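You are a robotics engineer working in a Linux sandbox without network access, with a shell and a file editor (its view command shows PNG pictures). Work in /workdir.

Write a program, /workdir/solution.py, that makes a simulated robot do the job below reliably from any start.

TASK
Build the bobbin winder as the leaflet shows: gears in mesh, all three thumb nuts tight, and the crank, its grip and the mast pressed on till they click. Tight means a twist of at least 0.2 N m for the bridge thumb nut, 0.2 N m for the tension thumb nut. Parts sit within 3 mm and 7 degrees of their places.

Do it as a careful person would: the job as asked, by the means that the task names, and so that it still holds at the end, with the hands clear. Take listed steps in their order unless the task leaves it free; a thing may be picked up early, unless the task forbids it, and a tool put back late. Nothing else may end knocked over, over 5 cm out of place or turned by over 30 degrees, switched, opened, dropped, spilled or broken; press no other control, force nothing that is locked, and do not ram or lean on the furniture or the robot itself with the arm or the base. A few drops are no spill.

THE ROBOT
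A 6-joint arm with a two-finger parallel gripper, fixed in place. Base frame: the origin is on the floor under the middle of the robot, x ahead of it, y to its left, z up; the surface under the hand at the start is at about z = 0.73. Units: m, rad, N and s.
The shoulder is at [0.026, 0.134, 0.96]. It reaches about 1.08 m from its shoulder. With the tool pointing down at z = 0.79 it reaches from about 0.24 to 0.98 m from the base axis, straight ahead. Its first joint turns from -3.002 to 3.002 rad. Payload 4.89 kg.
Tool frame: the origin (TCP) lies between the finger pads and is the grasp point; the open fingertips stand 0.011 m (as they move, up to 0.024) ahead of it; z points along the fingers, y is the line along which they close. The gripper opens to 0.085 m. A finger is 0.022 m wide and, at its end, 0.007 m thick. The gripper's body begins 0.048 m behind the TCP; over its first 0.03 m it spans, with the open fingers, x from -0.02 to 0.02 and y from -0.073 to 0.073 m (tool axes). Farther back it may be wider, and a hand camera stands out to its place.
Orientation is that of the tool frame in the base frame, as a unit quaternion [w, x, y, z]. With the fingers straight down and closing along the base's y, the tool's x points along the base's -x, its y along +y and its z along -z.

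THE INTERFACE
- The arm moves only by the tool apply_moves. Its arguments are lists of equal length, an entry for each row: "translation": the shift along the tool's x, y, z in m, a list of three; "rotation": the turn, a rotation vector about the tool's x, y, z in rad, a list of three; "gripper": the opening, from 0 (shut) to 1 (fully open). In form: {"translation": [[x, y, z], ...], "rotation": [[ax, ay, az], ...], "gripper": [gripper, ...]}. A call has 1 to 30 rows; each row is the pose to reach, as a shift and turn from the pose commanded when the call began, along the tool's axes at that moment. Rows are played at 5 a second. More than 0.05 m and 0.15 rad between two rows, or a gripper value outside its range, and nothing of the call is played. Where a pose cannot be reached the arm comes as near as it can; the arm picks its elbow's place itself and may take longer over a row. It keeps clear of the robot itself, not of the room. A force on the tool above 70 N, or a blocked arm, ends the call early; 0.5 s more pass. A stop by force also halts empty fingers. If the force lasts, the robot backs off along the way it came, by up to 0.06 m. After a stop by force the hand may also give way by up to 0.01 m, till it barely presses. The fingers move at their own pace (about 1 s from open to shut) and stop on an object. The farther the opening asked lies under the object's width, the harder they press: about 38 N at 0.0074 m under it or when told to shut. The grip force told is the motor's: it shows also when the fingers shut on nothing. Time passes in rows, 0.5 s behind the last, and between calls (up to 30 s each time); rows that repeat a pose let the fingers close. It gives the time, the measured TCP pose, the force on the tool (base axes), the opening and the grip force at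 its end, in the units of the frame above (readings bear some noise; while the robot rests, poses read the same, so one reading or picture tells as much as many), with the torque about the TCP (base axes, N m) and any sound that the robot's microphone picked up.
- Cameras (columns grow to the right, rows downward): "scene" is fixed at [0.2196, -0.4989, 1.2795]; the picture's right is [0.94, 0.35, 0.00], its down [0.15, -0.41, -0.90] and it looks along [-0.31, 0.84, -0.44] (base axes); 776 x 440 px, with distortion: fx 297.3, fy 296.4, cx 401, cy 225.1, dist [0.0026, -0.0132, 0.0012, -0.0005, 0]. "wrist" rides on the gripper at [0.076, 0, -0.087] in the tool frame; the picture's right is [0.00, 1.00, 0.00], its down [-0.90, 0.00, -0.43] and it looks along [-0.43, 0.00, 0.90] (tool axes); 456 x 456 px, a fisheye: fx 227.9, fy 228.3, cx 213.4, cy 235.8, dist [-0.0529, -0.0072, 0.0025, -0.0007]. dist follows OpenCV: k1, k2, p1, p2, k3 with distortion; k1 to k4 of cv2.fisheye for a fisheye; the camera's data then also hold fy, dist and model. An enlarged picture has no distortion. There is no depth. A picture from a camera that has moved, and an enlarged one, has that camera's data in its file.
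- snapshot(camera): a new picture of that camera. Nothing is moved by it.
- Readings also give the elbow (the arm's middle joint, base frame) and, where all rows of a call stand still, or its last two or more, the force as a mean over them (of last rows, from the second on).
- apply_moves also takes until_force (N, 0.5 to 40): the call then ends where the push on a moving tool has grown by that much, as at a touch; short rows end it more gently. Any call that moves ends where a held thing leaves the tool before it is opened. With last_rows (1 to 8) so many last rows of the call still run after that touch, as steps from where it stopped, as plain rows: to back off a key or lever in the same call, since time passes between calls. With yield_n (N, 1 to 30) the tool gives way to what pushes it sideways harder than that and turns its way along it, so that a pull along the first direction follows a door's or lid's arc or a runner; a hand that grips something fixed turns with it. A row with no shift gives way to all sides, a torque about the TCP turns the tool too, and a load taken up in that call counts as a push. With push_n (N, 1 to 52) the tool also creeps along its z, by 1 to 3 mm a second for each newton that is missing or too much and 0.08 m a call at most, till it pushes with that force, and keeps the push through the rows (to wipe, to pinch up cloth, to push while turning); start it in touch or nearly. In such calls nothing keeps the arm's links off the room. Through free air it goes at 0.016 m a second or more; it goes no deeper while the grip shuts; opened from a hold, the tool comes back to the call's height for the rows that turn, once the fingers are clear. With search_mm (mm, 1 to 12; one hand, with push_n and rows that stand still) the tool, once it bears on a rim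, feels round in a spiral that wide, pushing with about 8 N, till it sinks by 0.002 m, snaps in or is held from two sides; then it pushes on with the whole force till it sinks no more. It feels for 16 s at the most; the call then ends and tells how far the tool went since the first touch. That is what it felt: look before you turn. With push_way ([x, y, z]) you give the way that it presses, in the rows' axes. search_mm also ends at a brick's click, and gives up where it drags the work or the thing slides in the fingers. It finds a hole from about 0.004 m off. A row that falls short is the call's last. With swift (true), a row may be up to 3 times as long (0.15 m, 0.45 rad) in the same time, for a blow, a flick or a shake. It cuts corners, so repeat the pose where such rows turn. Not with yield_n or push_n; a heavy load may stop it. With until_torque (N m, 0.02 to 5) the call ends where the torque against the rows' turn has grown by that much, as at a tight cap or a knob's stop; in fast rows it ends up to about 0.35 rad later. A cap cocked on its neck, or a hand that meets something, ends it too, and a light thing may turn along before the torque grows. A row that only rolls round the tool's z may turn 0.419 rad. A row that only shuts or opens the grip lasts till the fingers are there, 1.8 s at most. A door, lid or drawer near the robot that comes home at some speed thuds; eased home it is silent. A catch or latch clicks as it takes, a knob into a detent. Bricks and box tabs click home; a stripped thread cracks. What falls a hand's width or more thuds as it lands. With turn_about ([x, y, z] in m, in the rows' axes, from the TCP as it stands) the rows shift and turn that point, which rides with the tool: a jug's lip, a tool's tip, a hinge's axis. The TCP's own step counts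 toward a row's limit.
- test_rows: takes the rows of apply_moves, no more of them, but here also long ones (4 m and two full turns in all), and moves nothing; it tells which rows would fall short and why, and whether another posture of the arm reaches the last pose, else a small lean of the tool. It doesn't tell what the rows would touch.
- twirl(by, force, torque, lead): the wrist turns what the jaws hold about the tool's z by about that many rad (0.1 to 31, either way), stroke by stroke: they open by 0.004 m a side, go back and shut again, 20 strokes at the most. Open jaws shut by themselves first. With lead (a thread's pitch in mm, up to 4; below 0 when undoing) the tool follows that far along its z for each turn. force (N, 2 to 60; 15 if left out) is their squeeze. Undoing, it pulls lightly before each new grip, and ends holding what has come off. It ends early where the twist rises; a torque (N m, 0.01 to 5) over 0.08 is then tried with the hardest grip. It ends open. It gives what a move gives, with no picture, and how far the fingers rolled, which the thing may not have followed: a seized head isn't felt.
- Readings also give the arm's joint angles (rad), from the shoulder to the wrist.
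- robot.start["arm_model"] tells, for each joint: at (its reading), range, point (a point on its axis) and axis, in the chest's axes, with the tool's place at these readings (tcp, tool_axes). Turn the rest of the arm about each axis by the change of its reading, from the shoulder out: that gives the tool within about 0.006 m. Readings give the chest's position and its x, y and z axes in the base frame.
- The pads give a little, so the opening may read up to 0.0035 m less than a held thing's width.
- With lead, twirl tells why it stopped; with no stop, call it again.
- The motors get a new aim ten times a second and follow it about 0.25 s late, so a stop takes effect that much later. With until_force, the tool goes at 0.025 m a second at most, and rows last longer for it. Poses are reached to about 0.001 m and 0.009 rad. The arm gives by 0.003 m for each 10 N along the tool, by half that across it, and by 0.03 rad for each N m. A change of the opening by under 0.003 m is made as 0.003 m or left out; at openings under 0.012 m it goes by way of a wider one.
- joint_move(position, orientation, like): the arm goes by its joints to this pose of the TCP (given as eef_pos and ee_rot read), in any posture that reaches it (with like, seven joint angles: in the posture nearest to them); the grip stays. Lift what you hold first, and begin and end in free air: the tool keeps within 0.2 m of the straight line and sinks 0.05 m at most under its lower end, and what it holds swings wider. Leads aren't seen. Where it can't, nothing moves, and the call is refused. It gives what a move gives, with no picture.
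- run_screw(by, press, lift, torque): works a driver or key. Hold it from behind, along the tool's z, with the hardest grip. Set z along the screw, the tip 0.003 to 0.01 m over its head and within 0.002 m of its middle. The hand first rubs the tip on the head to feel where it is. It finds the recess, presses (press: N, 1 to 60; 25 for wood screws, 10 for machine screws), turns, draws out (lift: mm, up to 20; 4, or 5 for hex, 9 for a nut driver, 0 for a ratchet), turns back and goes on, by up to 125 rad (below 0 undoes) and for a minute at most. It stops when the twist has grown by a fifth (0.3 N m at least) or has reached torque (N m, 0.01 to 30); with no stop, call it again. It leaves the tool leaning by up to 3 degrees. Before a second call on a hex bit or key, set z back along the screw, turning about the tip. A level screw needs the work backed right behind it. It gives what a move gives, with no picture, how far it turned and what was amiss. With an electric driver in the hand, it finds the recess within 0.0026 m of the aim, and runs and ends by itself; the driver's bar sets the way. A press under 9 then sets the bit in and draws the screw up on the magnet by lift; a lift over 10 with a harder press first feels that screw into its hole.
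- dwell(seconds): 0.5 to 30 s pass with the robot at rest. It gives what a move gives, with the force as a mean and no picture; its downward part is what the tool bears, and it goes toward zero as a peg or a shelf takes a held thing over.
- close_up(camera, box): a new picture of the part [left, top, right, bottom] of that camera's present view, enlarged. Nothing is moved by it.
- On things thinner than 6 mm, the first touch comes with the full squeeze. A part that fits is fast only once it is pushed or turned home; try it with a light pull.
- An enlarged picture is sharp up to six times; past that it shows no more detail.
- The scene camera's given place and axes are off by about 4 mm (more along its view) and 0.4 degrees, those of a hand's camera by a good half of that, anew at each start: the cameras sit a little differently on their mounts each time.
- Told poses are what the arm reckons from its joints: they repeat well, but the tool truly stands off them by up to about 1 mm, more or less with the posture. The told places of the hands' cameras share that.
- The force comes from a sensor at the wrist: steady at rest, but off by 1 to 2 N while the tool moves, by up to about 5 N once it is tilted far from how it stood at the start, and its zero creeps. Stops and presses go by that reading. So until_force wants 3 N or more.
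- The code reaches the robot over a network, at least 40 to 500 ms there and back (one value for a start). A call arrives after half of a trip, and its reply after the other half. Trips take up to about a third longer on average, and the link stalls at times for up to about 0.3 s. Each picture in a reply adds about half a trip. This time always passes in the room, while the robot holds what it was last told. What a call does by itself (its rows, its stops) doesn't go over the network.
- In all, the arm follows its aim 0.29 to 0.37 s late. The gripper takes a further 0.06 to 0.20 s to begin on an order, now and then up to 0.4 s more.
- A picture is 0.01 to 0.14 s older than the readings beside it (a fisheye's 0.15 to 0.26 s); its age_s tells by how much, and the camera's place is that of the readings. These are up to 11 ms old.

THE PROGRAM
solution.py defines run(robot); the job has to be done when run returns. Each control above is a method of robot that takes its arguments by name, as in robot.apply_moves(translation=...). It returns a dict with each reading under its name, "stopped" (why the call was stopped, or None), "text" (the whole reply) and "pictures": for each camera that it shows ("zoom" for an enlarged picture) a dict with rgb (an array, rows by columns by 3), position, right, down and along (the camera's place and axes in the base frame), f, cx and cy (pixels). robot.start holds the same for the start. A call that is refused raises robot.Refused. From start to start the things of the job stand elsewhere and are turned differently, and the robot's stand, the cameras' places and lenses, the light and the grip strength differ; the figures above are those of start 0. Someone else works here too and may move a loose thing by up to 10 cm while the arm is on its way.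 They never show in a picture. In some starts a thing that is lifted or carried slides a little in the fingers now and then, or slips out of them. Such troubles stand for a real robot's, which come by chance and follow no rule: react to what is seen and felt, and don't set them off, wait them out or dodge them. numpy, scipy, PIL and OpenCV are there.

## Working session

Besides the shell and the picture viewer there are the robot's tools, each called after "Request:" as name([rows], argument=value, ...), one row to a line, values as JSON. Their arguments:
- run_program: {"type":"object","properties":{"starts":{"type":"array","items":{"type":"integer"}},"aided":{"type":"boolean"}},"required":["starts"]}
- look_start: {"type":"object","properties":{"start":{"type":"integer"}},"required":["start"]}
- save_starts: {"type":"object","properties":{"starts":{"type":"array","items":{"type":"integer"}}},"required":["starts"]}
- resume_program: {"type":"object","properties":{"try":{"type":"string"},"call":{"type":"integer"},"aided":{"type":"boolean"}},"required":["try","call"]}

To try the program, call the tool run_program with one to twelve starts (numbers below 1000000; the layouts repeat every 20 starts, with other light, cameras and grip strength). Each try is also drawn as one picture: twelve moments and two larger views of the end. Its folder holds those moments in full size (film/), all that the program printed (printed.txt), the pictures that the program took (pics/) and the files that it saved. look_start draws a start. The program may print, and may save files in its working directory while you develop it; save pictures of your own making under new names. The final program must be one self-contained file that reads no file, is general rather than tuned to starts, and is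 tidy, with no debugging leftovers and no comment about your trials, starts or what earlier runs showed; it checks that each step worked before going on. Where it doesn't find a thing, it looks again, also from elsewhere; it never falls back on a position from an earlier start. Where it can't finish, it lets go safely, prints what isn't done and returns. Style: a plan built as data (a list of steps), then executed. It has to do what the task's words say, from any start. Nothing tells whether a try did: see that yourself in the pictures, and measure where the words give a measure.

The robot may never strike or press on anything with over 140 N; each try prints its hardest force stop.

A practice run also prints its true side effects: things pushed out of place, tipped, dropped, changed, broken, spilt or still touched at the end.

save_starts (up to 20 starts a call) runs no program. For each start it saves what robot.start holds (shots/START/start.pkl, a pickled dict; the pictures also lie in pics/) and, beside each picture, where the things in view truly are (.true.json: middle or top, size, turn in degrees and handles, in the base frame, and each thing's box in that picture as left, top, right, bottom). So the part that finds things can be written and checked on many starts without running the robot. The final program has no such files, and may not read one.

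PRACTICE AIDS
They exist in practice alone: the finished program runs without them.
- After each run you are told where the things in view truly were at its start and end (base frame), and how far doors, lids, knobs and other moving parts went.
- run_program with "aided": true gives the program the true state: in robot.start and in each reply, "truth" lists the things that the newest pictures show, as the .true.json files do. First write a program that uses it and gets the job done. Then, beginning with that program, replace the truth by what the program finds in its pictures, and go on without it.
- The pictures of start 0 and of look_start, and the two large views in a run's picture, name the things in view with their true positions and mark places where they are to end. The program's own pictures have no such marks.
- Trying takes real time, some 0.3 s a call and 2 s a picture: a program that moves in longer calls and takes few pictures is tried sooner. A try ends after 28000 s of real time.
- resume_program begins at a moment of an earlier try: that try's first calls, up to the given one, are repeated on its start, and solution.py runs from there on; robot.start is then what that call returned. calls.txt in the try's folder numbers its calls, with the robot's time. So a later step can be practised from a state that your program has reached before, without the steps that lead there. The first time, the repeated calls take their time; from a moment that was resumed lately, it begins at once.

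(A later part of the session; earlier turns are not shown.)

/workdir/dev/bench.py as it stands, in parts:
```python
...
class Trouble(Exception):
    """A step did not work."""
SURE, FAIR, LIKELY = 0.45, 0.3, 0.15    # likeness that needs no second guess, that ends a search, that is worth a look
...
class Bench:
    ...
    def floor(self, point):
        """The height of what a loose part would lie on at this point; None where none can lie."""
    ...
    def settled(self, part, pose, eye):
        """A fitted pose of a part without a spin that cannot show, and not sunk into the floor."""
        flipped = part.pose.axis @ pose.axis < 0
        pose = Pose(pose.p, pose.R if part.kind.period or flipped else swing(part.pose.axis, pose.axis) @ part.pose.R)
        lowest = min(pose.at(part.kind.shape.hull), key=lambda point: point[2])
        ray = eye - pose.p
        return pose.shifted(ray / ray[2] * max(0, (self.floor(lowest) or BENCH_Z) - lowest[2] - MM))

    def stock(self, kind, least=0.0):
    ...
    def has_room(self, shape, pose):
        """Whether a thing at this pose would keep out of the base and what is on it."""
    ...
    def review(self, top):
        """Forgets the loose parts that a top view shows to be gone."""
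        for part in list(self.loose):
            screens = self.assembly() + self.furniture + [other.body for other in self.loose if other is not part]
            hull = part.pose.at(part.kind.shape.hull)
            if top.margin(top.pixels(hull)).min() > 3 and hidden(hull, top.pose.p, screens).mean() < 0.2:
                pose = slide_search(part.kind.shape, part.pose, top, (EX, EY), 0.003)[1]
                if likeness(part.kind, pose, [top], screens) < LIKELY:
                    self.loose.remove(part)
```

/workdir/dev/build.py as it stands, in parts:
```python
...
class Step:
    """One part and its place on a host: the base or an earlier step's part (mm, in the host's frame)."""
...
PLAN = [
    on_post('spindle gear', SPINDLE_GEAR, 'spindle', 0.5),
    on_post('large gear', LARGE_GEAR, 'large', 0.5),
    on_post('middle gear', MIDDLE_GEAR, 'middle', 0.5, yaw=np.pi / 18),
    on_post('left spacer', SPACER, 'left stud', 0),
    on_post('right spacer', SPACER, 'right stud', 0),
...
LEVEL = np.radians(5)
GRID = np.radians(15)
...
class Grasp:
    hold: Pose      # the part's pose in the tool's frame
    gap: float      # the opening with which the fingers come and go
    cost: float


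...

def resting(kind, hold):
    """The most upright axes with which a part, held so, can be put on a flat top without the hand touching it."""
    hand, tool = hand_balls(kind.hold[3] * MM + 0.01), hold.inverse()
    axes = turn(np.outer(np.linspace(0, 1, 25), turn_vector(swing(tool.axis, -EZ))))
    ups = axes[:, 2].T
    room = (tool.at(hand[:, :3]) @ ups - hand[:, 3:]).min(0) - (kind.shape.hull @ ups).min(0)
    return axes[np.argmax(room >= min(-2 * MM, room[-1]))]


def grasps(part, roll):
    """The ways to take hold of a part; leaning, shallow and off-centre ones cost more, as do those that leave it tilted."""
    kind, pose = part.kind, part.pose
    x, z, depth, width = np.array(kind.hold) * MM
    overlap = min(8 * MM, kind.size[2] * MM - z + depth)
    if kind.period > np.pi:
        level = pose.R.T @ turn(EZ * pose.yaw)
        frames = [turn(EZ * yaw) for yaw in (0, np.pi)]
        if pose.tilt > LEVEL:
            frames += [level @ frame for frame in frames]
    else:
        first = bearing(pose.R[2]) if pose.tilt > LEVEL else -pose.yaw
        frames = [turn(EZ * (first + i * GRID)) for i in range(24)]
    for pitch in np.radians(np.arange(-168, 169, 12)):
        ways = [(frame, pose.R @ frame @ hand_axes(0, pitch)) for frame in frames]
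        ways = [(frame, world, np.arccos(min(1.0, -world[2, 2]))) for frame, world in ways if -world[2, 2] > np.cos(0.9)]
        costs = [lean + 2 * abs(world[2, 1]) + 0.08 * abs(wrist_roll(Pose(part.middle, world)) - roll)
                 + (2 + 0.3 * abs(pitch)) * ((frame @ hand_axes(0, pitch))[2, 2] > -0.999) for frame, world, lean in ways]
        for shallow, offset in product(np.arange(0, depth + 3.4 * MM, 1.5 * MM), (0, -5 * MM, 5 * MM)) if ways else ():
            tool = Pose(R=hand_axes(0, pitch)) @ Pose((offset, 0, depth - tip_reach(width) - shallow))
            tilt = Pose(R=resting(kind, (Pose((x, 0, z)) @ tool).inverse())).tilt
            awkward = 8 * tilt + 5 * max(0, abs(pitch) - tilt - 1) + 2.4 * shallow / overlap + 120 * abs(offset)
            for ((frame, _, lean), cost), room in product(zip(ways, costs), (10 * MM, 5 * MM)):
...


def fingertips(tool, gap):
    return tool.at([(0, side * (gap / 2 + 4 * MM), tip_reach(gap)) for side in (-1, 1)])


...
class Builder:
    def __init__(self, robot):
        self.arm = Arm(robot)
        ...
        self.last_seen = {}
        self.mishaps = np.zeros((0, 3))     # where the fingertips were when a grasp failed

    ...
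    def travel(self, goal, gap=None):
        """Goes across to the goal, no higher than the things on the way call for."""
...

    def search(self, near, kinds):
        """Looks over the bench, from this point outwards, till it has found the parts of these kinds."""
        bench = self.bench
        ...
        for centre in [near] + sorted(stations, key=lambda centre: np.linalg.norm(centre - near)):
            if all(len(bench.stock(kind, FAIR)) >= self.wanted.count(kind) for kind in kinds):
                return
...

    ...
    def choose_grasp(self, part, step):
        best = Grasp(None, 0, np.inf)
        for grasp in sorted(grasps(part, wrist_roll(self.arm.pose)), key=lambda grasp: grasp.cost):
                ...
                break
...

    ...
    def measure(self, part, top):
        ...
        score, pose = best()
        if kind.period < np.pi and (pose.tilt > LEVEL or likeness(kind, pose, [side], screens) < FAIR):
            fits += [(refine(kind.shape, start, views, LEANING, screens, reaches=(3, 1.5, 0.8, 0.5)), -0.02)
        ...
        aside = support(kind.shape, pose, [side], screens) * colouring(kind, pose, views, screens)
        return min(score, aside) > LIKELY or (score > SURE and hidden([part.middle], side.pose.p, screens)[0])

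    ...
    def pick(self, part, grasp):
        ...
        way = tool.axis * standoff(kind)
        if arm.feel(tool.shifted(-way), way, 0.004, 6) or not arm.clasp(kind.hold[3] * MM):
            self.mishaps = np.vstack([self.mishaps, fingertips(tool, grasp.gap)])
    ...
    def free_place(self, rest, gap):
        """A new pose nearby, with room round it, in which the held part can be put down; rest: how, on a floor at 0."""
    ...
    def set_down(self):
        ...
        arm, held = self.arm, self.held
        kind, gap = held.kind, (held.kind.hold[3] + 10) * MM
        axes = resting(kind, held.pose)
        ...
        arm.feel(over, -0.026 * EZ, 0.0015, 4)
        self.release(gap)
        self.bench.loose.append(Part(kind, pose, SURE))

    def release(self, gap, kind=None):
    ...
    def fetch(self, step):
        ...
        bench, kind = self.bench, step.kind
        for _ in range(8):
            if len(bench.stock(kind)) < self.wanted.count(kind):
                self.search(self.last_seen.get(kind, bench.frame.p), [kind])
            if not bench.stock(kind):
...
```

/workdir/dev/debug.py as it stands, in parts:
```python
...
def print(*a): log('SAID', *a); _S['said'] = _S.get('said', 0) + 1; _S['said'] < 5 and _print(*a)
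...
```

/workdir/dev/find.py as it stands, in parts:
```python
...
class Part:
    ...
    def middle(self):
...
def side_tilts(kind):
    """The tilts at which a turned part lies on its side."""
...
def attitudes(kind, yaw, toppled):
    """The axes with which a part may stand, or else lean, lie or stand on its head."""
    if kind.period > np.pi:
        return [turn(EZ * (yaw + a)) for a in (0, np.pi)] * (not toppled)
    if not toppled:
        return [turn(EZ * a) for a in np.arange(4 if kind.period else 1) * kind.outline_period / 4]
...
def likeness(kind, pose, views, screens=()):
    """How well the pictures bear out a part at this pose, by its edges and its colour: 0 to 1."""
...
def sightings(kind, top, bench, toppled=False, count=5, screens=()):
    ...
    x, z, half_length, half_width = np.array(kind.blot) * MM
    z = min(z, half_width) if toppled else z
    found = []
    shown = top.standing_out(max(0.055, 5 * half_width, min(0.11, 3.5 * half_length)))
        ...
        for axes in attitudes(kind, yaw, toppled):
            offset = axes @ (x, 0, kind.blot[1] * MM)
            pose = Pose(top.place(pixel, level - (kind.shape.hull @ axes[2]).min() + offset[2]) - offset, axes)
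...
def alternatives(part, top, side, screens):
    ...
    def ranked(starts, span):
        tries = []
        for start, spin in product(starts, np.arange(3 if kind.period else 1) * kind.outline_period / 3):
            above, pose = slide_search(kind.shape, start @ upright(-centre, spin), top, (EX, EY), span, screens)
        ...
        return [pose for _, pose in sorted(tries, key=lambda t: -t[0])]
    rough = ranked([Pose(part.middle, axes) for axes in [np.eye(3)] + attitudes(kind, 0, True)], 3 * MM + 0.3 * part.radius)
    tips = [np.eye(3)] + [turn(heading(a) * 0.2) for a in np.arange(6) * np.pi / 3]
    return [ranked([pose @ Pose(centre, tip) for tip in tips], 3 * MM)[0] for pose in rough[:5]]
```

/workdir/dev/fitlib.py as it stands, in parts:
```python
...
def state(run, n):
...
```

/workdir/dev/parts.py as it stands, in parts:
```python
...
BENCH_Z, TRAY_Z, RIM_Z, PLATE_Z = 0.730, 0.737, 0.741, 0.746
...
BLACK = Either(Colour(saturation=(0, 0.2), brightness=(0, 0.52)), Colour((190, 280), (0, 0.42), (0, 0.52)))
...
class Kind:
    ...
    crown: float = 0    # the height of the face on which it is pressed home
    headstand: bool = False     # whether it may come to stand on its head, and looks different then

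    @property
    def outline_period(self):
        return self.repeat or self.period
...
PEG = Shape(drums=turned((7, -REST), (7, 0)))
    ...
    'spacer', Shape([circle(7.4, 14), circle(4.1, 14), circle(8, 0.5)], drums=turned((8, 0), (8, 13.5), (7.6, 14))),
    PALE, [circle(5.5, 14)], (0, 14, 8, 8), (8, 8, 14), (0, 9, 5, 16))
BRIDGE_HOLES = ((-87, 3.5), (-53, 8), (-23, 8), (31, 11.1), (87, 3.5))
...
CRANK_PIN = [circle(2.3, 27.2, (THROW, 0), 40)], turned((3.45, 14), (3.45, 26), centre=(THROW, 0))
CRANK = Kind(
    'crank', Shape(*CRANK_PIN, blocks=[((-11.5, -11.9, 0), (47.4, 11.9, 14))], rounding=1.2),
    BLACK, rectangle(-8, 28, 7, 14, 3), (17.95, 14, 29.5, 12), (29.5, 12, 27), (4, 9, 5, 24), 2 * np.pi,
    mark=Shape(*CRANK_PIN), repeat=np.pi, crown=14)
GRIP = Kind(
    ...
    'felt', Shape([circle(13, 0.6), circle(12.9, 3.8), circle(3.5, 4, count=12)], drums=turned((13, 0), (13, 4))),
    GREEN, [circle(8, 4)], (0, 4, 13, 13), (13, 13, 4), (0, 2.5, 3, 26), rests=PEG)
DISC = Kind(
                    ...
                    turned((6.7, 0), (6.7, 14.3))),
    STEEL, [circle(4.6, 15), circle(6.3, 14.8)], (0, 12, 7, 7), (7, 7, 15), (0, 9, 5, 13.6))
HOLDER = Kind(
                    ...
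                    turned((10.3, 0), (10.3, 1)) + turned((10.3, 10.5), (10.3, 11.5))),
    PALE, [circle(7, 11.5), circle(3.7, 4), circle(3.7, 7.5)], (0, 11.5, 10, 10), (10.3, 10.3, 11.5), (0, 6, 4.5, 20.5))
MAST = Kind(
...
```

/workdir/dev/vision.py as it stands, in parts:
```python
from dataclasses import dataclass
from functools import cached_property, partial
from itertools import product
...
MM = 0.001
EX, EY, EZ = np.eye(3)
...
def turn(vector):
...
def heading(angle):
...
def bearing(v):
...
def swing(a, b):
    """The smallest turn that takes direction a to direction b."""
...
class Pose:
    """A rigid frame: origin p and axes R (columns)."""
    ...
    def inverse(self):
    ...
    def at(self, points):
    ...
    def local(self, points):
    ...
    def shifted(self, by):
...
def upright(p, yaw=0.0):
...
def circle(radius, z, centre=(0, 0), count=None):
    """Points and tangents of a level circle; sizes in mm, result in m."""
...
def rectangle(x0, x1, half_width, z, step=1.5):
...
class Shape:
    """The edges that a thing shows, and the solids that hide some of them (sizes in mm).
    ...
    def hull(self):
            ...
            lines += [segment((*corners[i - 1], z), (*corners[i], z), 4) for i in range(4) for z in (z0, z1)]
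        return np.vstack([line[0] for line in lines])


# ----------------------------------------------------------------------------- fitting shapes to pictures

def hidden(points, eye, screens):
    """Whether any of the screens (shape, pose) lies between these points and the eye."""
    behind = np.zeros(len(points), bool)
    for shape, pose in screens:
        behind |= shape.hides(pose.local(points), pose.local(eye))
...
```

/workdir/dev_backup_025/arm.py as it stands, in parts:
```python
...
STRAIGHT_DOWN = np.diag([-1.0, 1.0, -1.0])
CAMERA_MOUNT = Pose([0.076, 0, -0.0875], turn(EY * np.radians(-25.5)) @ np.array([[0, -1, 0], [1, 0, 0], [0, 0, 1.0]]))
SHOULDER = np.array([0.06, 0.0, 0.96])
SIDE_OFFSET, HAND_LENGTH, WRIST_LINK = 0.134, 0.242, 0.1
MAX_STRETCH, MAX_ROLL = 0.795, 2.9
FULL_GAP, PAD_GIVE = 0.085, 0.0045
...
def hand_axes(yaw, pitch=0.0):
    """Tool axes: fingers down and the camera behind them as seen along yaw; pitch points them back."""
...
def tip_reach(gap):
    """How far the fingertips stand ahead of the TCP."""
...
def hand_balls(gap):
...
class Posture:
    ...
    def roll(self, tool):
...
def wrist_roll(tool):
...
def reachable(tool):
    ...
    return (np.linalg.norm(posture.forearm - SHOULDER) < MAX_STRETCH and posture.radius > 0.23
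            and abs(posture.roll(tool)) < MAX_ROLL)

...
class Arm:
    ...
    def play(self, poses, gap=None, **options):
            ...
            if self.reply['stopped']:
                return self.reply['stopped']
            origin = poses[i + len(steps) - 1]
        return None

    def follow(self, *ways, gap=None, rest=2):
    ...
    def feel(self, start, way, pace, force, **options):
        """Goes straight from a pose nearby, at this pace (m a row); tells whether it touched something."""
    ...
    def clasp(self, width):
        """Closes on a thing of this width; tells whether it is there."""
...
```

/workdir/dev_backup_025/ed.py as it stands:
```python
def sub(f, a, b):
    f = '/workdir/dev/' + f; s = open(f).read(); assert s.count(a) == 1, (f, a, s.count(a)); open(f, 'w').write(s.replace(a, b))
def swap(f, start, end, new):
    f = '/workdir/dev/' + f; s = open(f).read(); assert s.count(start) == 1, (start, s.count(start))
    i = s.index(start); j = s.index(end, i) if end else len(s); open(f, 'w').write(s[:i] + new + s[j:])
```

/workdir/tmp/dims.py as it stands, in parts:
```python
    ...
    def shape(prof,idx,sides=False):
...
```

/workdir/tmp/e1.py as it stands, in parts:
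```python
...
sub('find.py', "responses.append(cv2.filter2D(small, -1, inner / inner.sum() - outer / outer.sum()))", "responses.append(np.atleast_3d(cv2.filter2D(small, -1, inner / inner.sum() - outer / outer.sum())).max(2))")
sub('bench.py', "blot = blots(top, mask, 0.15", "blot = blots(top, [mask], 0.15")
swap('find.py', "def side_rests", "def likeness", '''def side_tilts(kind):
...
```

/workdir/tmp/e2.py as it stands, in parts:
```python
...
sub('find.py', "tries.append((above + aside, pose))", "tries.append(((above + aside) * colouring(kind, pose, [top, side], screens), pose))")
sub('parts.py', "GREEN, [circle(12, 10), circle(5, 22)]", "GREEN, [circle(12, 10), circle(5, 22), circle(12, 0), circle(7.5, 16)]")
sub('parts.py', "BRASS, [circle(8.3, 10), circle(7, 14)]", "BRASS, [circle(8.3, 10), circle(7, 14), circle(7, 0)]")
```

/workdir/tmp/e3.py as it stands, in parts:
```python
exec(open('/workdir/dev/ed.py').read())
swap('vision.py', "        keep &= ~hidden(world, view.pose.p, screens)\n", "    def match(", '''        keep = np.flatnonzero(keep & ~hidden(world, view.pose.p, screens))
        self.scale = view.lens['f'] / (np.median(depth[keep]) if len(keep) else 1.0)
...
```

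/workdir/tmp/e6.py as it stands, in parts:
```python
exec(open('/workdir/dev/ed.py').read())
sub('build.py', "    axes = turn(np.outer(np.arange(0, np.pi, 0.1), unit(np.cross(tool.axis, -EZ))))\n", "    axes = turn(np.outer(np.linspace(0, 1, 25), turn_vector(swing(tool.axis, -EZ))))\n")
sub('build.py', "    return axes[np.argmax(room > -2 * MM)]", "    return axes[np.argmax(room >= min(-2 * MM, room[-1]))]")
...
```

```bash
cd /workdir && cp -r dev dev_backup_027 && cat > tmp/e.py <<'E'
exec(open('/workdir/dev/ed.py').read())
# --- shapes
sub('vision.py', "        return np.vstack([line[0] for line in lines])\n", '''        return np.vstack([line[0] for line in lines])

    @cached_property
    def surface(self):
        """The hull, with points all over the sides of the turned solids."""
        return np.vstack([self.hull] + [circle(r0 + s * (r1 - r0), z0 + s * (z1 - z0), (x, y), 48)[0]
                                        for x, y, r0, z0, r1, z1 in self.solids / MM
                                        for s in np.linspace(0, 1, 2 + int(z1 - z0))])
''')
sub('parts.py', """    headstand: bool = False     # whether it may come to stand on its head, and looks different then
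""", """    headstand: bool = False     # whether it may come to stand on its head, and looks different then
    reversible: bool = False    # whether its two ends are alike
    falls: tuple = ()   # for an oblong part, the turns (about its x, then its y) with which it may lean or lie
""")
sub('parts.py', "(8, 8, 14), (0, 9, 5, 16))", "(8, 8, 14), (0, 9, 5, 16), reversible=True)")
sub('parts.py', "(0, 2.5, 3, 26), rests=PEG)", "(0, 2.5, 3, 26), rests=PEG, reversible=True)")
sub('parts.py', "(0, 9, 5, 13.6))", "(0, 9, 5, 13.6), reversible=True)")
sub('parts.py', "(10.3, 10.3, 11.5), (0, 6, 4.5, 20.5))", "(10.3, 10.3, 11.5), (0, 6, 4.5, 20.5),\n    reversible=True)")
sub('parts.py', "    BLACK, rectangle(-8, 28, 7, 14, 3), (17.95", "    BLACK, rectangle(-8, 28, 7, 14, 3) + rectangle(-11.5, 47.4, 11.9, 7, 8) + rectangle(10, 40, 7, 0, 6),\n    (17.95")
sub('parts.py', "mark=Shape(*CRANK_PIN), repeat=np.pi, crown=14)", "mark=Shape(*CRANK_PIN), repeat=np.pi, crown=14,\n    falls=((np.pi / 2, 0), (-np.pi / 2, 0), (np.pi, -0.26), (0.6, 0), (-0.6, 0), (0, 0.3), (0, -0.3)))")
# --- finding
sub('find.py', "        return [turn(EZ * (yaw + a)) for a in (0, np.pi)] * (not toppled)\n",
    "        return [turn(EZ * (yaw + end)) @ turn(EY * pitch) @ turn(EX * roll)\n                for end in (0, np.pi) for roll, pitch in (kind.falls if toppled else [(0, 0)])]\n")
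sub('find.py', "    z = min(z, half_width) if toppled else z\n", "    along, z = (z - min(z, half_width) / 2, min(z, half_width)) if toppled else (z, z)\n")
sub('find.py', "offset = axes @ (x, 0, kind.blot[1] * MM)", "offset = axes @ (x, 0, along)")
sub('find.py', "np.arange(3 if kind.period else 1) * kind.outline_period / 3", "np.arange(3 if 0 < kind.period < np.pi else 1) * kind.outline_period / 3")
sub('find.py', "    rough = ranked([Pose(part.middle, axes) for axes in [np.eye(3)] + attitudes(kind, 0, True)], 3 * MM + 0.3 * part.radius)\n",
    "    rough = ranked([Pose(part.middle, axes) for toppled in (False, True) for axes in attitudes(kind, part.pose.yaw, toppled)],\n                   3 * MM + 0.3 * min(part.radius, 0.05))\n")
swap('bench.py', '''        """A fitted pose of a part without a spin''', "        lowest = min(", '''        """A fitted pose of a part without a spin or a reversal that cannot show, and not sunk into the floor."""
        if part.kind.reversible and pose.axis @ (part.pose.axis + 2 * EZ) < 0:
            pose = pose @ Pose(part.kind.size[2] * MM * EZ, STRAIGHT_DOWN)
        flipped = part.pose.axis @ pose.axis < 0
        pose = Pose(pose.p, pose.R if part.kind.period or flipped else swing(part.pose.axis, pose.axis) @ part.pose.R)
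''')
sub('bench.py', '''        """Forgets the loose parts that a top view shows to be gone."""
        for part in list(self.loose):''', '''        """Forgets the loose parts that were seen well and that a top view shows to be gone."""
        for part in [part for part in self.loose if part.score > FAIR]:''')
# --- arm
sub('arm.py', "SHOULDER = np.array([0.06, 0.0, 0.96])\n", "SHOULDER, PEDESTAL = np.array([(0.06, 0, 0.96), (0.06, 0, 0.85)])\n")
sub('arm.py', "            and abs(posture.roll(tool)) < MAX_ROLL)", "            and np.linalg.norm(posture.forearm - PEDESTAL) > 0.23 and abs(posture.roll(tool)) < MAX_ROLL)")
sub('arm.py', "                return self.reply['stopped']\n", "                return self.reply['stopped']\n            if 'out of reach' in self.reply['text']:\n                raise Trouble('the arm fell short of a pose')\n")
# --- grasps
sub('build.py', "    gap: float      # the opening with which the fingers come and go\n", "    width: float    # of the part between the fingers\n    gap: float      # the opening with which they come and go\n")
sub('build.py', "def resting(kind, hold):", "def resting(kind, hold, width):")
sub('build.py', "hand_balls(kind.hold[3] * MM + 0.01), hold.inverse()", "hand_balls(width + 0.01), hold.inverse()")
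swap('build.py', "def grasps(part, roll):", "def fingertips(", '''def jaws_on(kind, tips):
    """The fingertips' pose in a part's frame, centred on it, and the width that they find there; None if in doubt."""
    x, y, z = tips.local(kind.shape.surface).T
    inside, usual = np.minimum(11.5 * MM - np.abs(x), -z), kind.hold[3] * MM
    near, firm = y[inside > -MM], y[inside > 2.5 * MM]
    if not len(near) or z[inside > -MM].min() < -0.062 or np.ptp(near) > FULL_GAP - 0.012:
        return None
    if abs(np.ptp(near) - usual) < 1.2 * MM:
        return tips, usual
    if len(firm) and np.ptp(near) - np.ptp(firm) < 1.5 * MM:
        return tips @ Pose(EY * (near.min() + near.max()) / 2), np.ptp(near)
    return None


@cache
def pinches(kind, yaw, pitch):
    """The tool's poses in a part's frame as it comes in this way: each with the part's width, how shallow it is, and a cost."""
    x, z, depth, usual = np.array(kind.hold) * MM
    overlap, found = min(8 * MM, kind.size[2] * MM - z + depth), []
    for shallow, offset in product(np.arange(-3 * MM * (abs(pitch) > 0.6), depth + 3.4 * MM, 1.5 * MM), (0, -5 * MM, 5 * MM)):
        tips = Pose((x, 0, z), hand_axes(yaw, pitch)) @ Pose((offset, 0, depth - shallow))
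        tips, width = (jaws_on(kind, tips) or (None, 0)) if pitch or yaw % np.pi else (tips, usual)
        if tips:
            tool = tips @ Pose(-tip_reach(width) * EZ)
            tilt = Pose(R=resting(kind, tool.inverse(), width)).tilt
            cost = 8 * tilt + 5 * max(0, abs(pitch) - tilt - 1) + 2.4 * max(shallow, 0) / overlap + 120 * abs(offset)
            found.append((tool, width, shallow - depth, cost))
    return found


def grasps(part, roll):
    """The ways to take hold of a part; leaning, shallow and off-centre ones cost more, as do those that leave it tilted."""
    kind, pose = part.kind, part.pose
    if kind.period > np.pi:
        pivot = Pose(np.array([kind.hold[0], 0, kind.hold[1]]) * MM)
        levelled = [pivot @ Pose(R=pose.R.T @ turn(EZ * pose.yaw)) @ pivot.inverse()] * (LEVEL < pose.tilt < 0.7)
        sides = product([Pose()] + levelled, np.arange(0, 4, 2 if pose.tilt < 0.4 else 1) * np.pi / 2)
    else:
        first = bearing(pose.R[2]) if pose.tilt > LEVEL else -pose.yaw
        sides = [(upright((0, 0, 0), first + i * GRID), 0) for i in range(24)]
    for (frame, yaw), pitch in product(sides, np.radians(np.arange(-168, 169, 12))):
        axes = frame.R @ hand_axes(yaw, pitch)
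        world = Pose(part.middle, pose.R @ axes)
        lean = np.pi - world.tilt
        if lean < 0.9:
            cost = (lean + 2 * abs(world.R[2, 1]) + 0.08 * abs(wrist_roll(world) - roll)
                    + (2 + 0.3 * abs(pitch)) * (axes[2, 2] > -0.999))
            for (tool, width, short, awkward), room in product(pinches(kind, yaw, pitch), (10 * MM, 5 * MM)):
                if short < 0.6 * MM + 3 * MM * lean:
                    yield Grasp((frame @ tool).inverse(), width, width + room, cost + awkward + 0.4 * (room < 10 * MM))


''')
sub('vision.py', "from functools import cached_property, partial", "from functools import cache, cached_property, partial")
sub('build.py', "best = Grasp(None, 0, np.inf)", "best = Grasp(None, 0, 0, np.inf)")
sub('build.py', "not arm.clasp(kind.hold[3] * MM):", "not arm.clasp(grasp.width):")
swap('build.py', "        kind, gap = held.kind, (held.kind.hold[3] + 10) * MM", "        self.release(gap)\n        self.bench.loose.append", '''        kind, gap = held.kind, arm.holds + 0.01
        axes = resting(kind, held.pose, arm.holds)
        hull = kind.shape.hull @ axes.T
        pose = self.free_place(Pose(-np.r_[hull[:, :2].mean(0), hull[:, 2].min()], axes), gap)
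        over = (pose @ held.pose.inverse()).shifted(0.02 * EZ)
        try:
            self.travel(over)
        except Trouble:
            self.mishaps = np.vstack([self.mishaps, pose.p + 0.1 * EZ])
            raise
        arm.feel(over, -0.026 * EZ, 0.0015, 4)
''')
sub('build.py', "# where the fingertips were when a grasp failed", "# where the fingertips failed to take or to bring a part")
sub('build.py', "        if kind.period < np.pi and (pose.tilt > LEVEL or likeness(kind, pose, [side], screens) < FAIR):", "        if pose.tilt > LEVEL or likeness(kind, pose, [side], screens) < FAIR:")
sub('build.py', "        return min(score, aside) > LIKELY or (score > SURE and hidden([part.middle], side.pose.p, screens)[0])",
 """        if score > SURE:
            return aside > LIKELY or hidden([part.middle], side.pose.p, screens)[0]
        return min(score, aside) > LIKELY and self.bench.has_room(kind.shape, pose)""")
sub('build.py', '''    def search(self, near, kinds):
        """Looks over the bench, from this point outwards, till it has found the parts of these kinds."""''', '''    def search(self, near, kinds, least=FAIR):
        """Looks over the bench, from this point outwards, till it has seen the parts of these kinds so well."""''')
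sub('build.py', "bench.stock(kind, FAIR)) >= self.wanted.count(kind) for kind in kinds", "bench.stock(kind, least)) >= self.wanted.count(kind) for kind in kinds")
sub('build.py', "        for _ in range(8):\n            if len(bench.stock(kind)) < self.wanted.count(kind):\n                self.search(self.last_seen.get(kind, bench.frame.p), [kind])",
 "        for least in [LIKELY] * 2 + [FAIR] * 8:\n            if len(bench.stock(kind)) < self.wanted.count(kind):\n                self.search(self.last_seen.get(kind, bench.frame.p), [kind], least)")
E
python3 tmp/e.py; cat > tmp/t11.py <<'E'
exec(open('/workdir/dev/fitlib.py').read())
import time
run = '027_start66'; b = state(run, 43); b.mishaps = np.zeros((0, 3))
for step in PLAN:
    kind = step.kind
    if step.name in ('right spacer', 'right thumb nut', 'upper disc', 'bridge', 'felt'): continue
    outs = []
    A = attitudes(kind, 0.3, True)
    pick = [A[i] for i in (0, 2, 3, 5)] if kind is CRANK else [turn(heading(a) * t) for t in side_tilts(kind) + [np.pi] * kind.headstand for a in (0.3, 3.5)]
    for axes in pick:
        spot = b.bench.front.at((0.12, 0.13, 0)); pose = Pose(R=axes); pose = pose.shifted(np.r_[spot[:2] - Part(kind, pose).middle[:2], BENCH_Z - (kind.shape.hull @ axes[2]).min()])
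        keep = b.bench.loose; b.bench.loose = []; base = b.bench.base; b.bench.base = base.shifted((9, 9, 0)); part = Part(kind, pose); t = time.time()
        g = b.choose_grasp(part, Step('x', kind, 'base', (0, 0, 0), 0)); b.bench.loose = keep; b.bench.base = base
        outs.append(f'{np.degrees(pose.tilt):.0f}:' + ('NONE' if g is None else f'w{g.width/MM:.0f} p{180-np.degrees(g.hold.tilt):.0f}->{np.degrees(Pose(R=resting(kind, g.hold, g.width)).tilt):.0f} c{g.cost:.0f} {time.time()-t:.0f}s'))
    print(step.name, ' | '.join(outs), flush=True)
E
python3 tmp/t11.py > tmp/o1.txt 2>&1 & python3 dev/dry.py 027_start60 027_start62 027_start64 027_start65 024_start38 > tmp/o2.txt 2>&1; wait; cat tmp/o1.txt tmp/o2.txt | cut -c1-200
```

```text
spindle gear 113:w28 p72->0 c5 0s | 113:w28 p72->0 c6 0s | 90:w28 p48->0 c3 0s | 90:w28 p48->0 c3 0s
large gear 128:w21 p84->7 c7 0s | 128:w21 p84->7 c7 0s
middle gear 138:w40 p96->24 c9 0s | 138:w40 p96->24 c10 0s | 90:w40 p48->0 c3 0s | 90:w40 p48->0 c3 0s | 180:w40 p144->72 c17 6s | 180:w40 p144->72 c17 6s
left spacer 90:w16 p60->0 c5 1s | 90:w16 p60->0 c5 1s
left thumb nut 90:w26 p60->0 c3 0s | 90:w26 p60->0 c4 0s | 180:w26 p144->78 c18 8s | 180:w26 p144->78 c18 8s
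crank 90:w59 p60->0 c7 1s | 165:w24 p120->50 c16 1s | 34:w59 p0->0 c4 2s | 17:w24 p0->0 c3 0s
crank grip 95:w22 p48->0 c4 0s | 95:w22 p48->0 c4 0s | 83:w22 p60->0 c4 0s | 83:w22 p60->0 c4 0s
lower disc 
spring 90:w14 p60->0 c6 1s | 90:w14 p60->0 c6 1s
tension thumb nut 90:w26 p60->0 c3 0s | 90:w26 p60->0 c4 0s | 180:w26 p144->78 c18 8s | 180:w26 p144->78 c18 8s
cone holder 118:w30 p72->0 c5 0s | 118:w30 p72->18 c6 0s
thread cone 96:w39 p48->0 c3 0s | 96:w39 p48->0 c3 0s
bobbin 90:w20 p48->0 c5 0s | 90:w20 p48->2 c5 0s
thread mast 91:w12 p60->0 c7 2s | 91:w12 p84->0 c13 15s
Traceback (most recent call last):
  File "/workdir/dev/dry.py", line 21, in <module>
    for run in sys.argv[1:]: dry(run)
                             ~~~^^^^^
  File "/workdir/dev/dry.py", line 12, in dry
    g = b.choose_grasp(part, step); b.bench.loose.remove(part)
  File "sol", line 1556, in choose_grasp
  File "sol", line 1359, in grasps
TypeError: can't multiply sequence by non-int of type 'numpy.bool'
```

```bash
cd /workdir && cat > tmp/e.py <<'E'
exec(open('/workdir/dev/ed.py').read())
sub('build.py', """        levelled = [pivot @ Pose(R=pose.R.T @ turn(EZ * pose.yaw)) @ pivot.inverse()] * (LEVEL < pose.tilt < 0.7)
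        sides = product([Pose()] + levelled, np.arange""", """        levelled = pivot @ Pose(R=pose.R.T @ turn(EZ * pose.yaw)) @ pivot.inverse()
        frames = [Pose(), levelled] if LEVEL < pose.tilt < 0.7 else [Pose()]
        sides = product(frames, np.arange""")
E
python3 tmp/e.py; python3 dev/dry.py 027_start60 027_start61 027_start62 027_start64 027_start65 024_start38 > tmp/o2.txt 2>&1 & (for r in 027_start60 027_start61 027_start62 027_start64 027_start65 027_start67; do python3 tmp/t4.py $r; done; python3 tmp/t4.py 027_start63 BOBBIN | head -8) > tmp/o1.txt 2>&1; wait; cat tmp/o1.txt tmp/o2.txt | cut -c1-200
```

```text
027_start60 22 measures 1 searched
start61 o065 SPACER True 17->0 sc 0.77 [542. 168. 744.] 0s
027_start61 21 measures 2 searched
027_start62 22 measures 2 searched
start64 o034 MIDDLE_GEAR False 0->0 sc 0.28 [671. 269. 748.] 14s
027_start64 22 measures 4 searched
start65 o023 LARGE_GEAR False 0->0 sc 0.10 [826. 234. 762.] 17s
027_start65 21 measures 3 searched
027_start67 22 measures 1 searched
start63 o318 BOBBIN True 0->0 sc 0.98 [ 30. 594. 743.] 0s
start63 o368 BOBBIN True 86->101 sc 0.36 [413. 424. 757.] 2s
start63 o405 BOBBIN True 88->87 sc 0.37 [413. 426. 756.] 2s
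start63 o475 BOBBIN True 95->89 sc 0.47 [414. 426. 755.] 2s
start63 o512 BOBBIN False 95->95 sc 0.40 [413. 425. 756.] 2s
start63 o546 BOBBIN True 88->89 sc 0.35 [414. 426. 756.] 2s
start63 o583 BOBBIN True 88->89 sc 0.32 [414. 425. 760.] 2s
start63 o645 BOBBIN False 84->95 sc 0.48 [413. 426. 756.] 2s
027_start60 crank grip:6.0/0.0/p60/5s
027_start61 right spacer:2.4/0.0/p0/2s  crank grip:4.6/0.0/p48/0s  tension thumb nut:1.7/0.0/p0/0s
027_start62 right thumb nut:3.7/0.0/p24/5s  crank grip:5.5/0.0/p60/5s  spring:3.4/0.0/p12/7s
027_start64 right thumb nut:1.9/0.0/p0/1s  crank grip:4.4/0.0/p60/1s
027_start65 crank grip:6.8/0.0/p72/1s  spring:2.1/0.0/p0/2s
024_start38 crank grip:4.5/0.0/p60/1s  tension thumb nut:2.7/0.0/p12/4s
```

```bash
cd /workdir && for s in 60 61 62 64 65 67; do echo "# $s $(grep -c 'set down' runs/027_start$s/log.txt) sd, $(grep -c DRAGGED runs/027_start$s/log.txt) drag, $(grep -c '^stock' runs/027_start$s/log.txt) stock, $(grep -c 'measured False' runs/027_start$s/log.txt) F, $(grep -c 'NOT LOC' runs/027_start$s/log.txt) NL, $(grep -c 'rough base' runs/027_start$s/log.txt) base, $(grep -c snap runs/027_start$s/log.txt) snap, $(grep -c 'twist at the wrist rose' runs/027_start$s/log.txt) tw; max height $(grep '  height' runs/027_start$s/log.txt | awk '{print $2}' | sort -n | sed -n '1p;$p' | tr '\n' ' ')"; done; grep -v " sup \[" runs/027_start60/log.txt | grep -B4 -A8 "SAID tension" | sed 's/  */ /g' | cut -c1-150; python3 tmp/t7.py 027_start60 027_start63 2>&1 | cut -c1-200
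```

```text
# 60 2 sd, 0 drag, 1 stock, 0 F, 0 NL, 1 base, 3 snap, 3 tw; max height -1.27 6.53 
# 61 2 sd, 0 drag, 1 stock, 0 F, 0 NL, 1 base, 3 snap, 3 tw; max height -0.90 6.10 
# 62 3 sd, 0 drag, 8 stock, 0 F, 1 NL, 1 base, 3 snap, 3 tw; max height -1.02 7.78 
# 64 2 sd, 0 drag, 6 stock, 1 F, 1 NL, 2 base, 3 snap, 3 tw; max height -1.63 7.93 
# 65 1 sd, 0 drag, 8 stock, 0 F, 0 NL, 1 base, 3 snap, 3 tw; max height -1.30 6.54 
# 67 2 sd, 0 drag, 2 stock, 0 F, 0 NL, 1 base, 3 snap, 3 tw; max height -2.33 7.29 
 grasp [241.36 603.36 737. ] yaw 5.6 tilt 0.2 sc 0.54 cost 2.24 gap 36 pitch 0 roll -1.33 [-5. 0. 29.47]
 measured True [241.36 603.24 737. ] yaw 5.6 tilt 0.0 sc 0.55
 #320 until_force=6 t 988.7 z 775.1 gap 36.0 gf 0.0 F [ 0.7 -0.6 1.9] Tz 0.0 STOP: stopped in row 8: touch 
 #321 t 990.0 z 775.2 gap 36.0 gf 0.1 F [ 0.5 -0.9 0.6] Tz -0.01 
SAID tension thumb nut: the fingers did not get hold of the brass thumb nut
== tension thumb nut #322 t=991.8 real 1382
 grasp [241.34 603.01 737. ] yaw 5.6 tilt 0.0 sc 0.55 cost 3.94 gap 36 pitch 12 roll -0.30 [ 2.08 0. 29.25]
 measured True [241.43 603.13 737.01] yaw 5.6 tilt 0.0 sc 0.58
 #328 t 1023.1 z 766.3 gap 25.6 gf 46.0 F [ 0.3 -0.7 0. ] Tz 0.02 
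 held [ 1.64 -0.09 29.47] tilt 12.0 yaw -142.0 sc 0.67
 set down
 #332 until_force=4 t 1033.1 z 766.1 gap 25.6 gf 46.3 F [0.8 0. 0.9] Tz 0.05 STOP: stopped in row 17: touch 
 #333 t 1034.9 z 766.1 gap 36.4 gf 0.0 F [1.1 0.1 0. ] Tz 0.05 
027_start60 19 14s weak: ['crank grip 0.32^87', 'thread cone 0.18^22'] new: ['thread cone 0.18 [337. 743. 776.]']
027_start63 19 115s weak: [] new: []
```

```bash
cd /workdir && wc -l dev/*.py solution.py && cat dev/build.sh && ls
```

```text
   218 dev/arm.py
   190 dev/bench.py
   793 dev/build.py
   104 dev/debug.py
    35 dev/drops.py
    21 dev/dry.py
     5 dev/ed.py
    31 dev/exp1.py
    22 dev/explib.py
   168 dev/find.py
    94 dev/fitlib.py
    48 dev/juggle.py
    32 dev/measure.py
    25 dev/mock.py
     6 dev/mont.py
   147 dev/parts.py
    25 dev/stitch.py
   498 dev/vision.py
    19 dev/x1.py
  2067 solution.py
  4548 total
#!/bin/bash
# dev/build.sh [extra files] -> solution.py
cd /workdir/dev; cat vision.py parts.py find.py bench.py arm.py build.py "$@" > ../solution.py; python3 -m pyflakes ../solution.py 2>/dev/null | grep -v "imported but\|redefinition"; python3 -c "import runpy; runpy.run_path('/workdir/solution.py')"
dev
dev_backup_025
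dev_backup_027
pics
runs
shots
solution.py
start0
tmp
```

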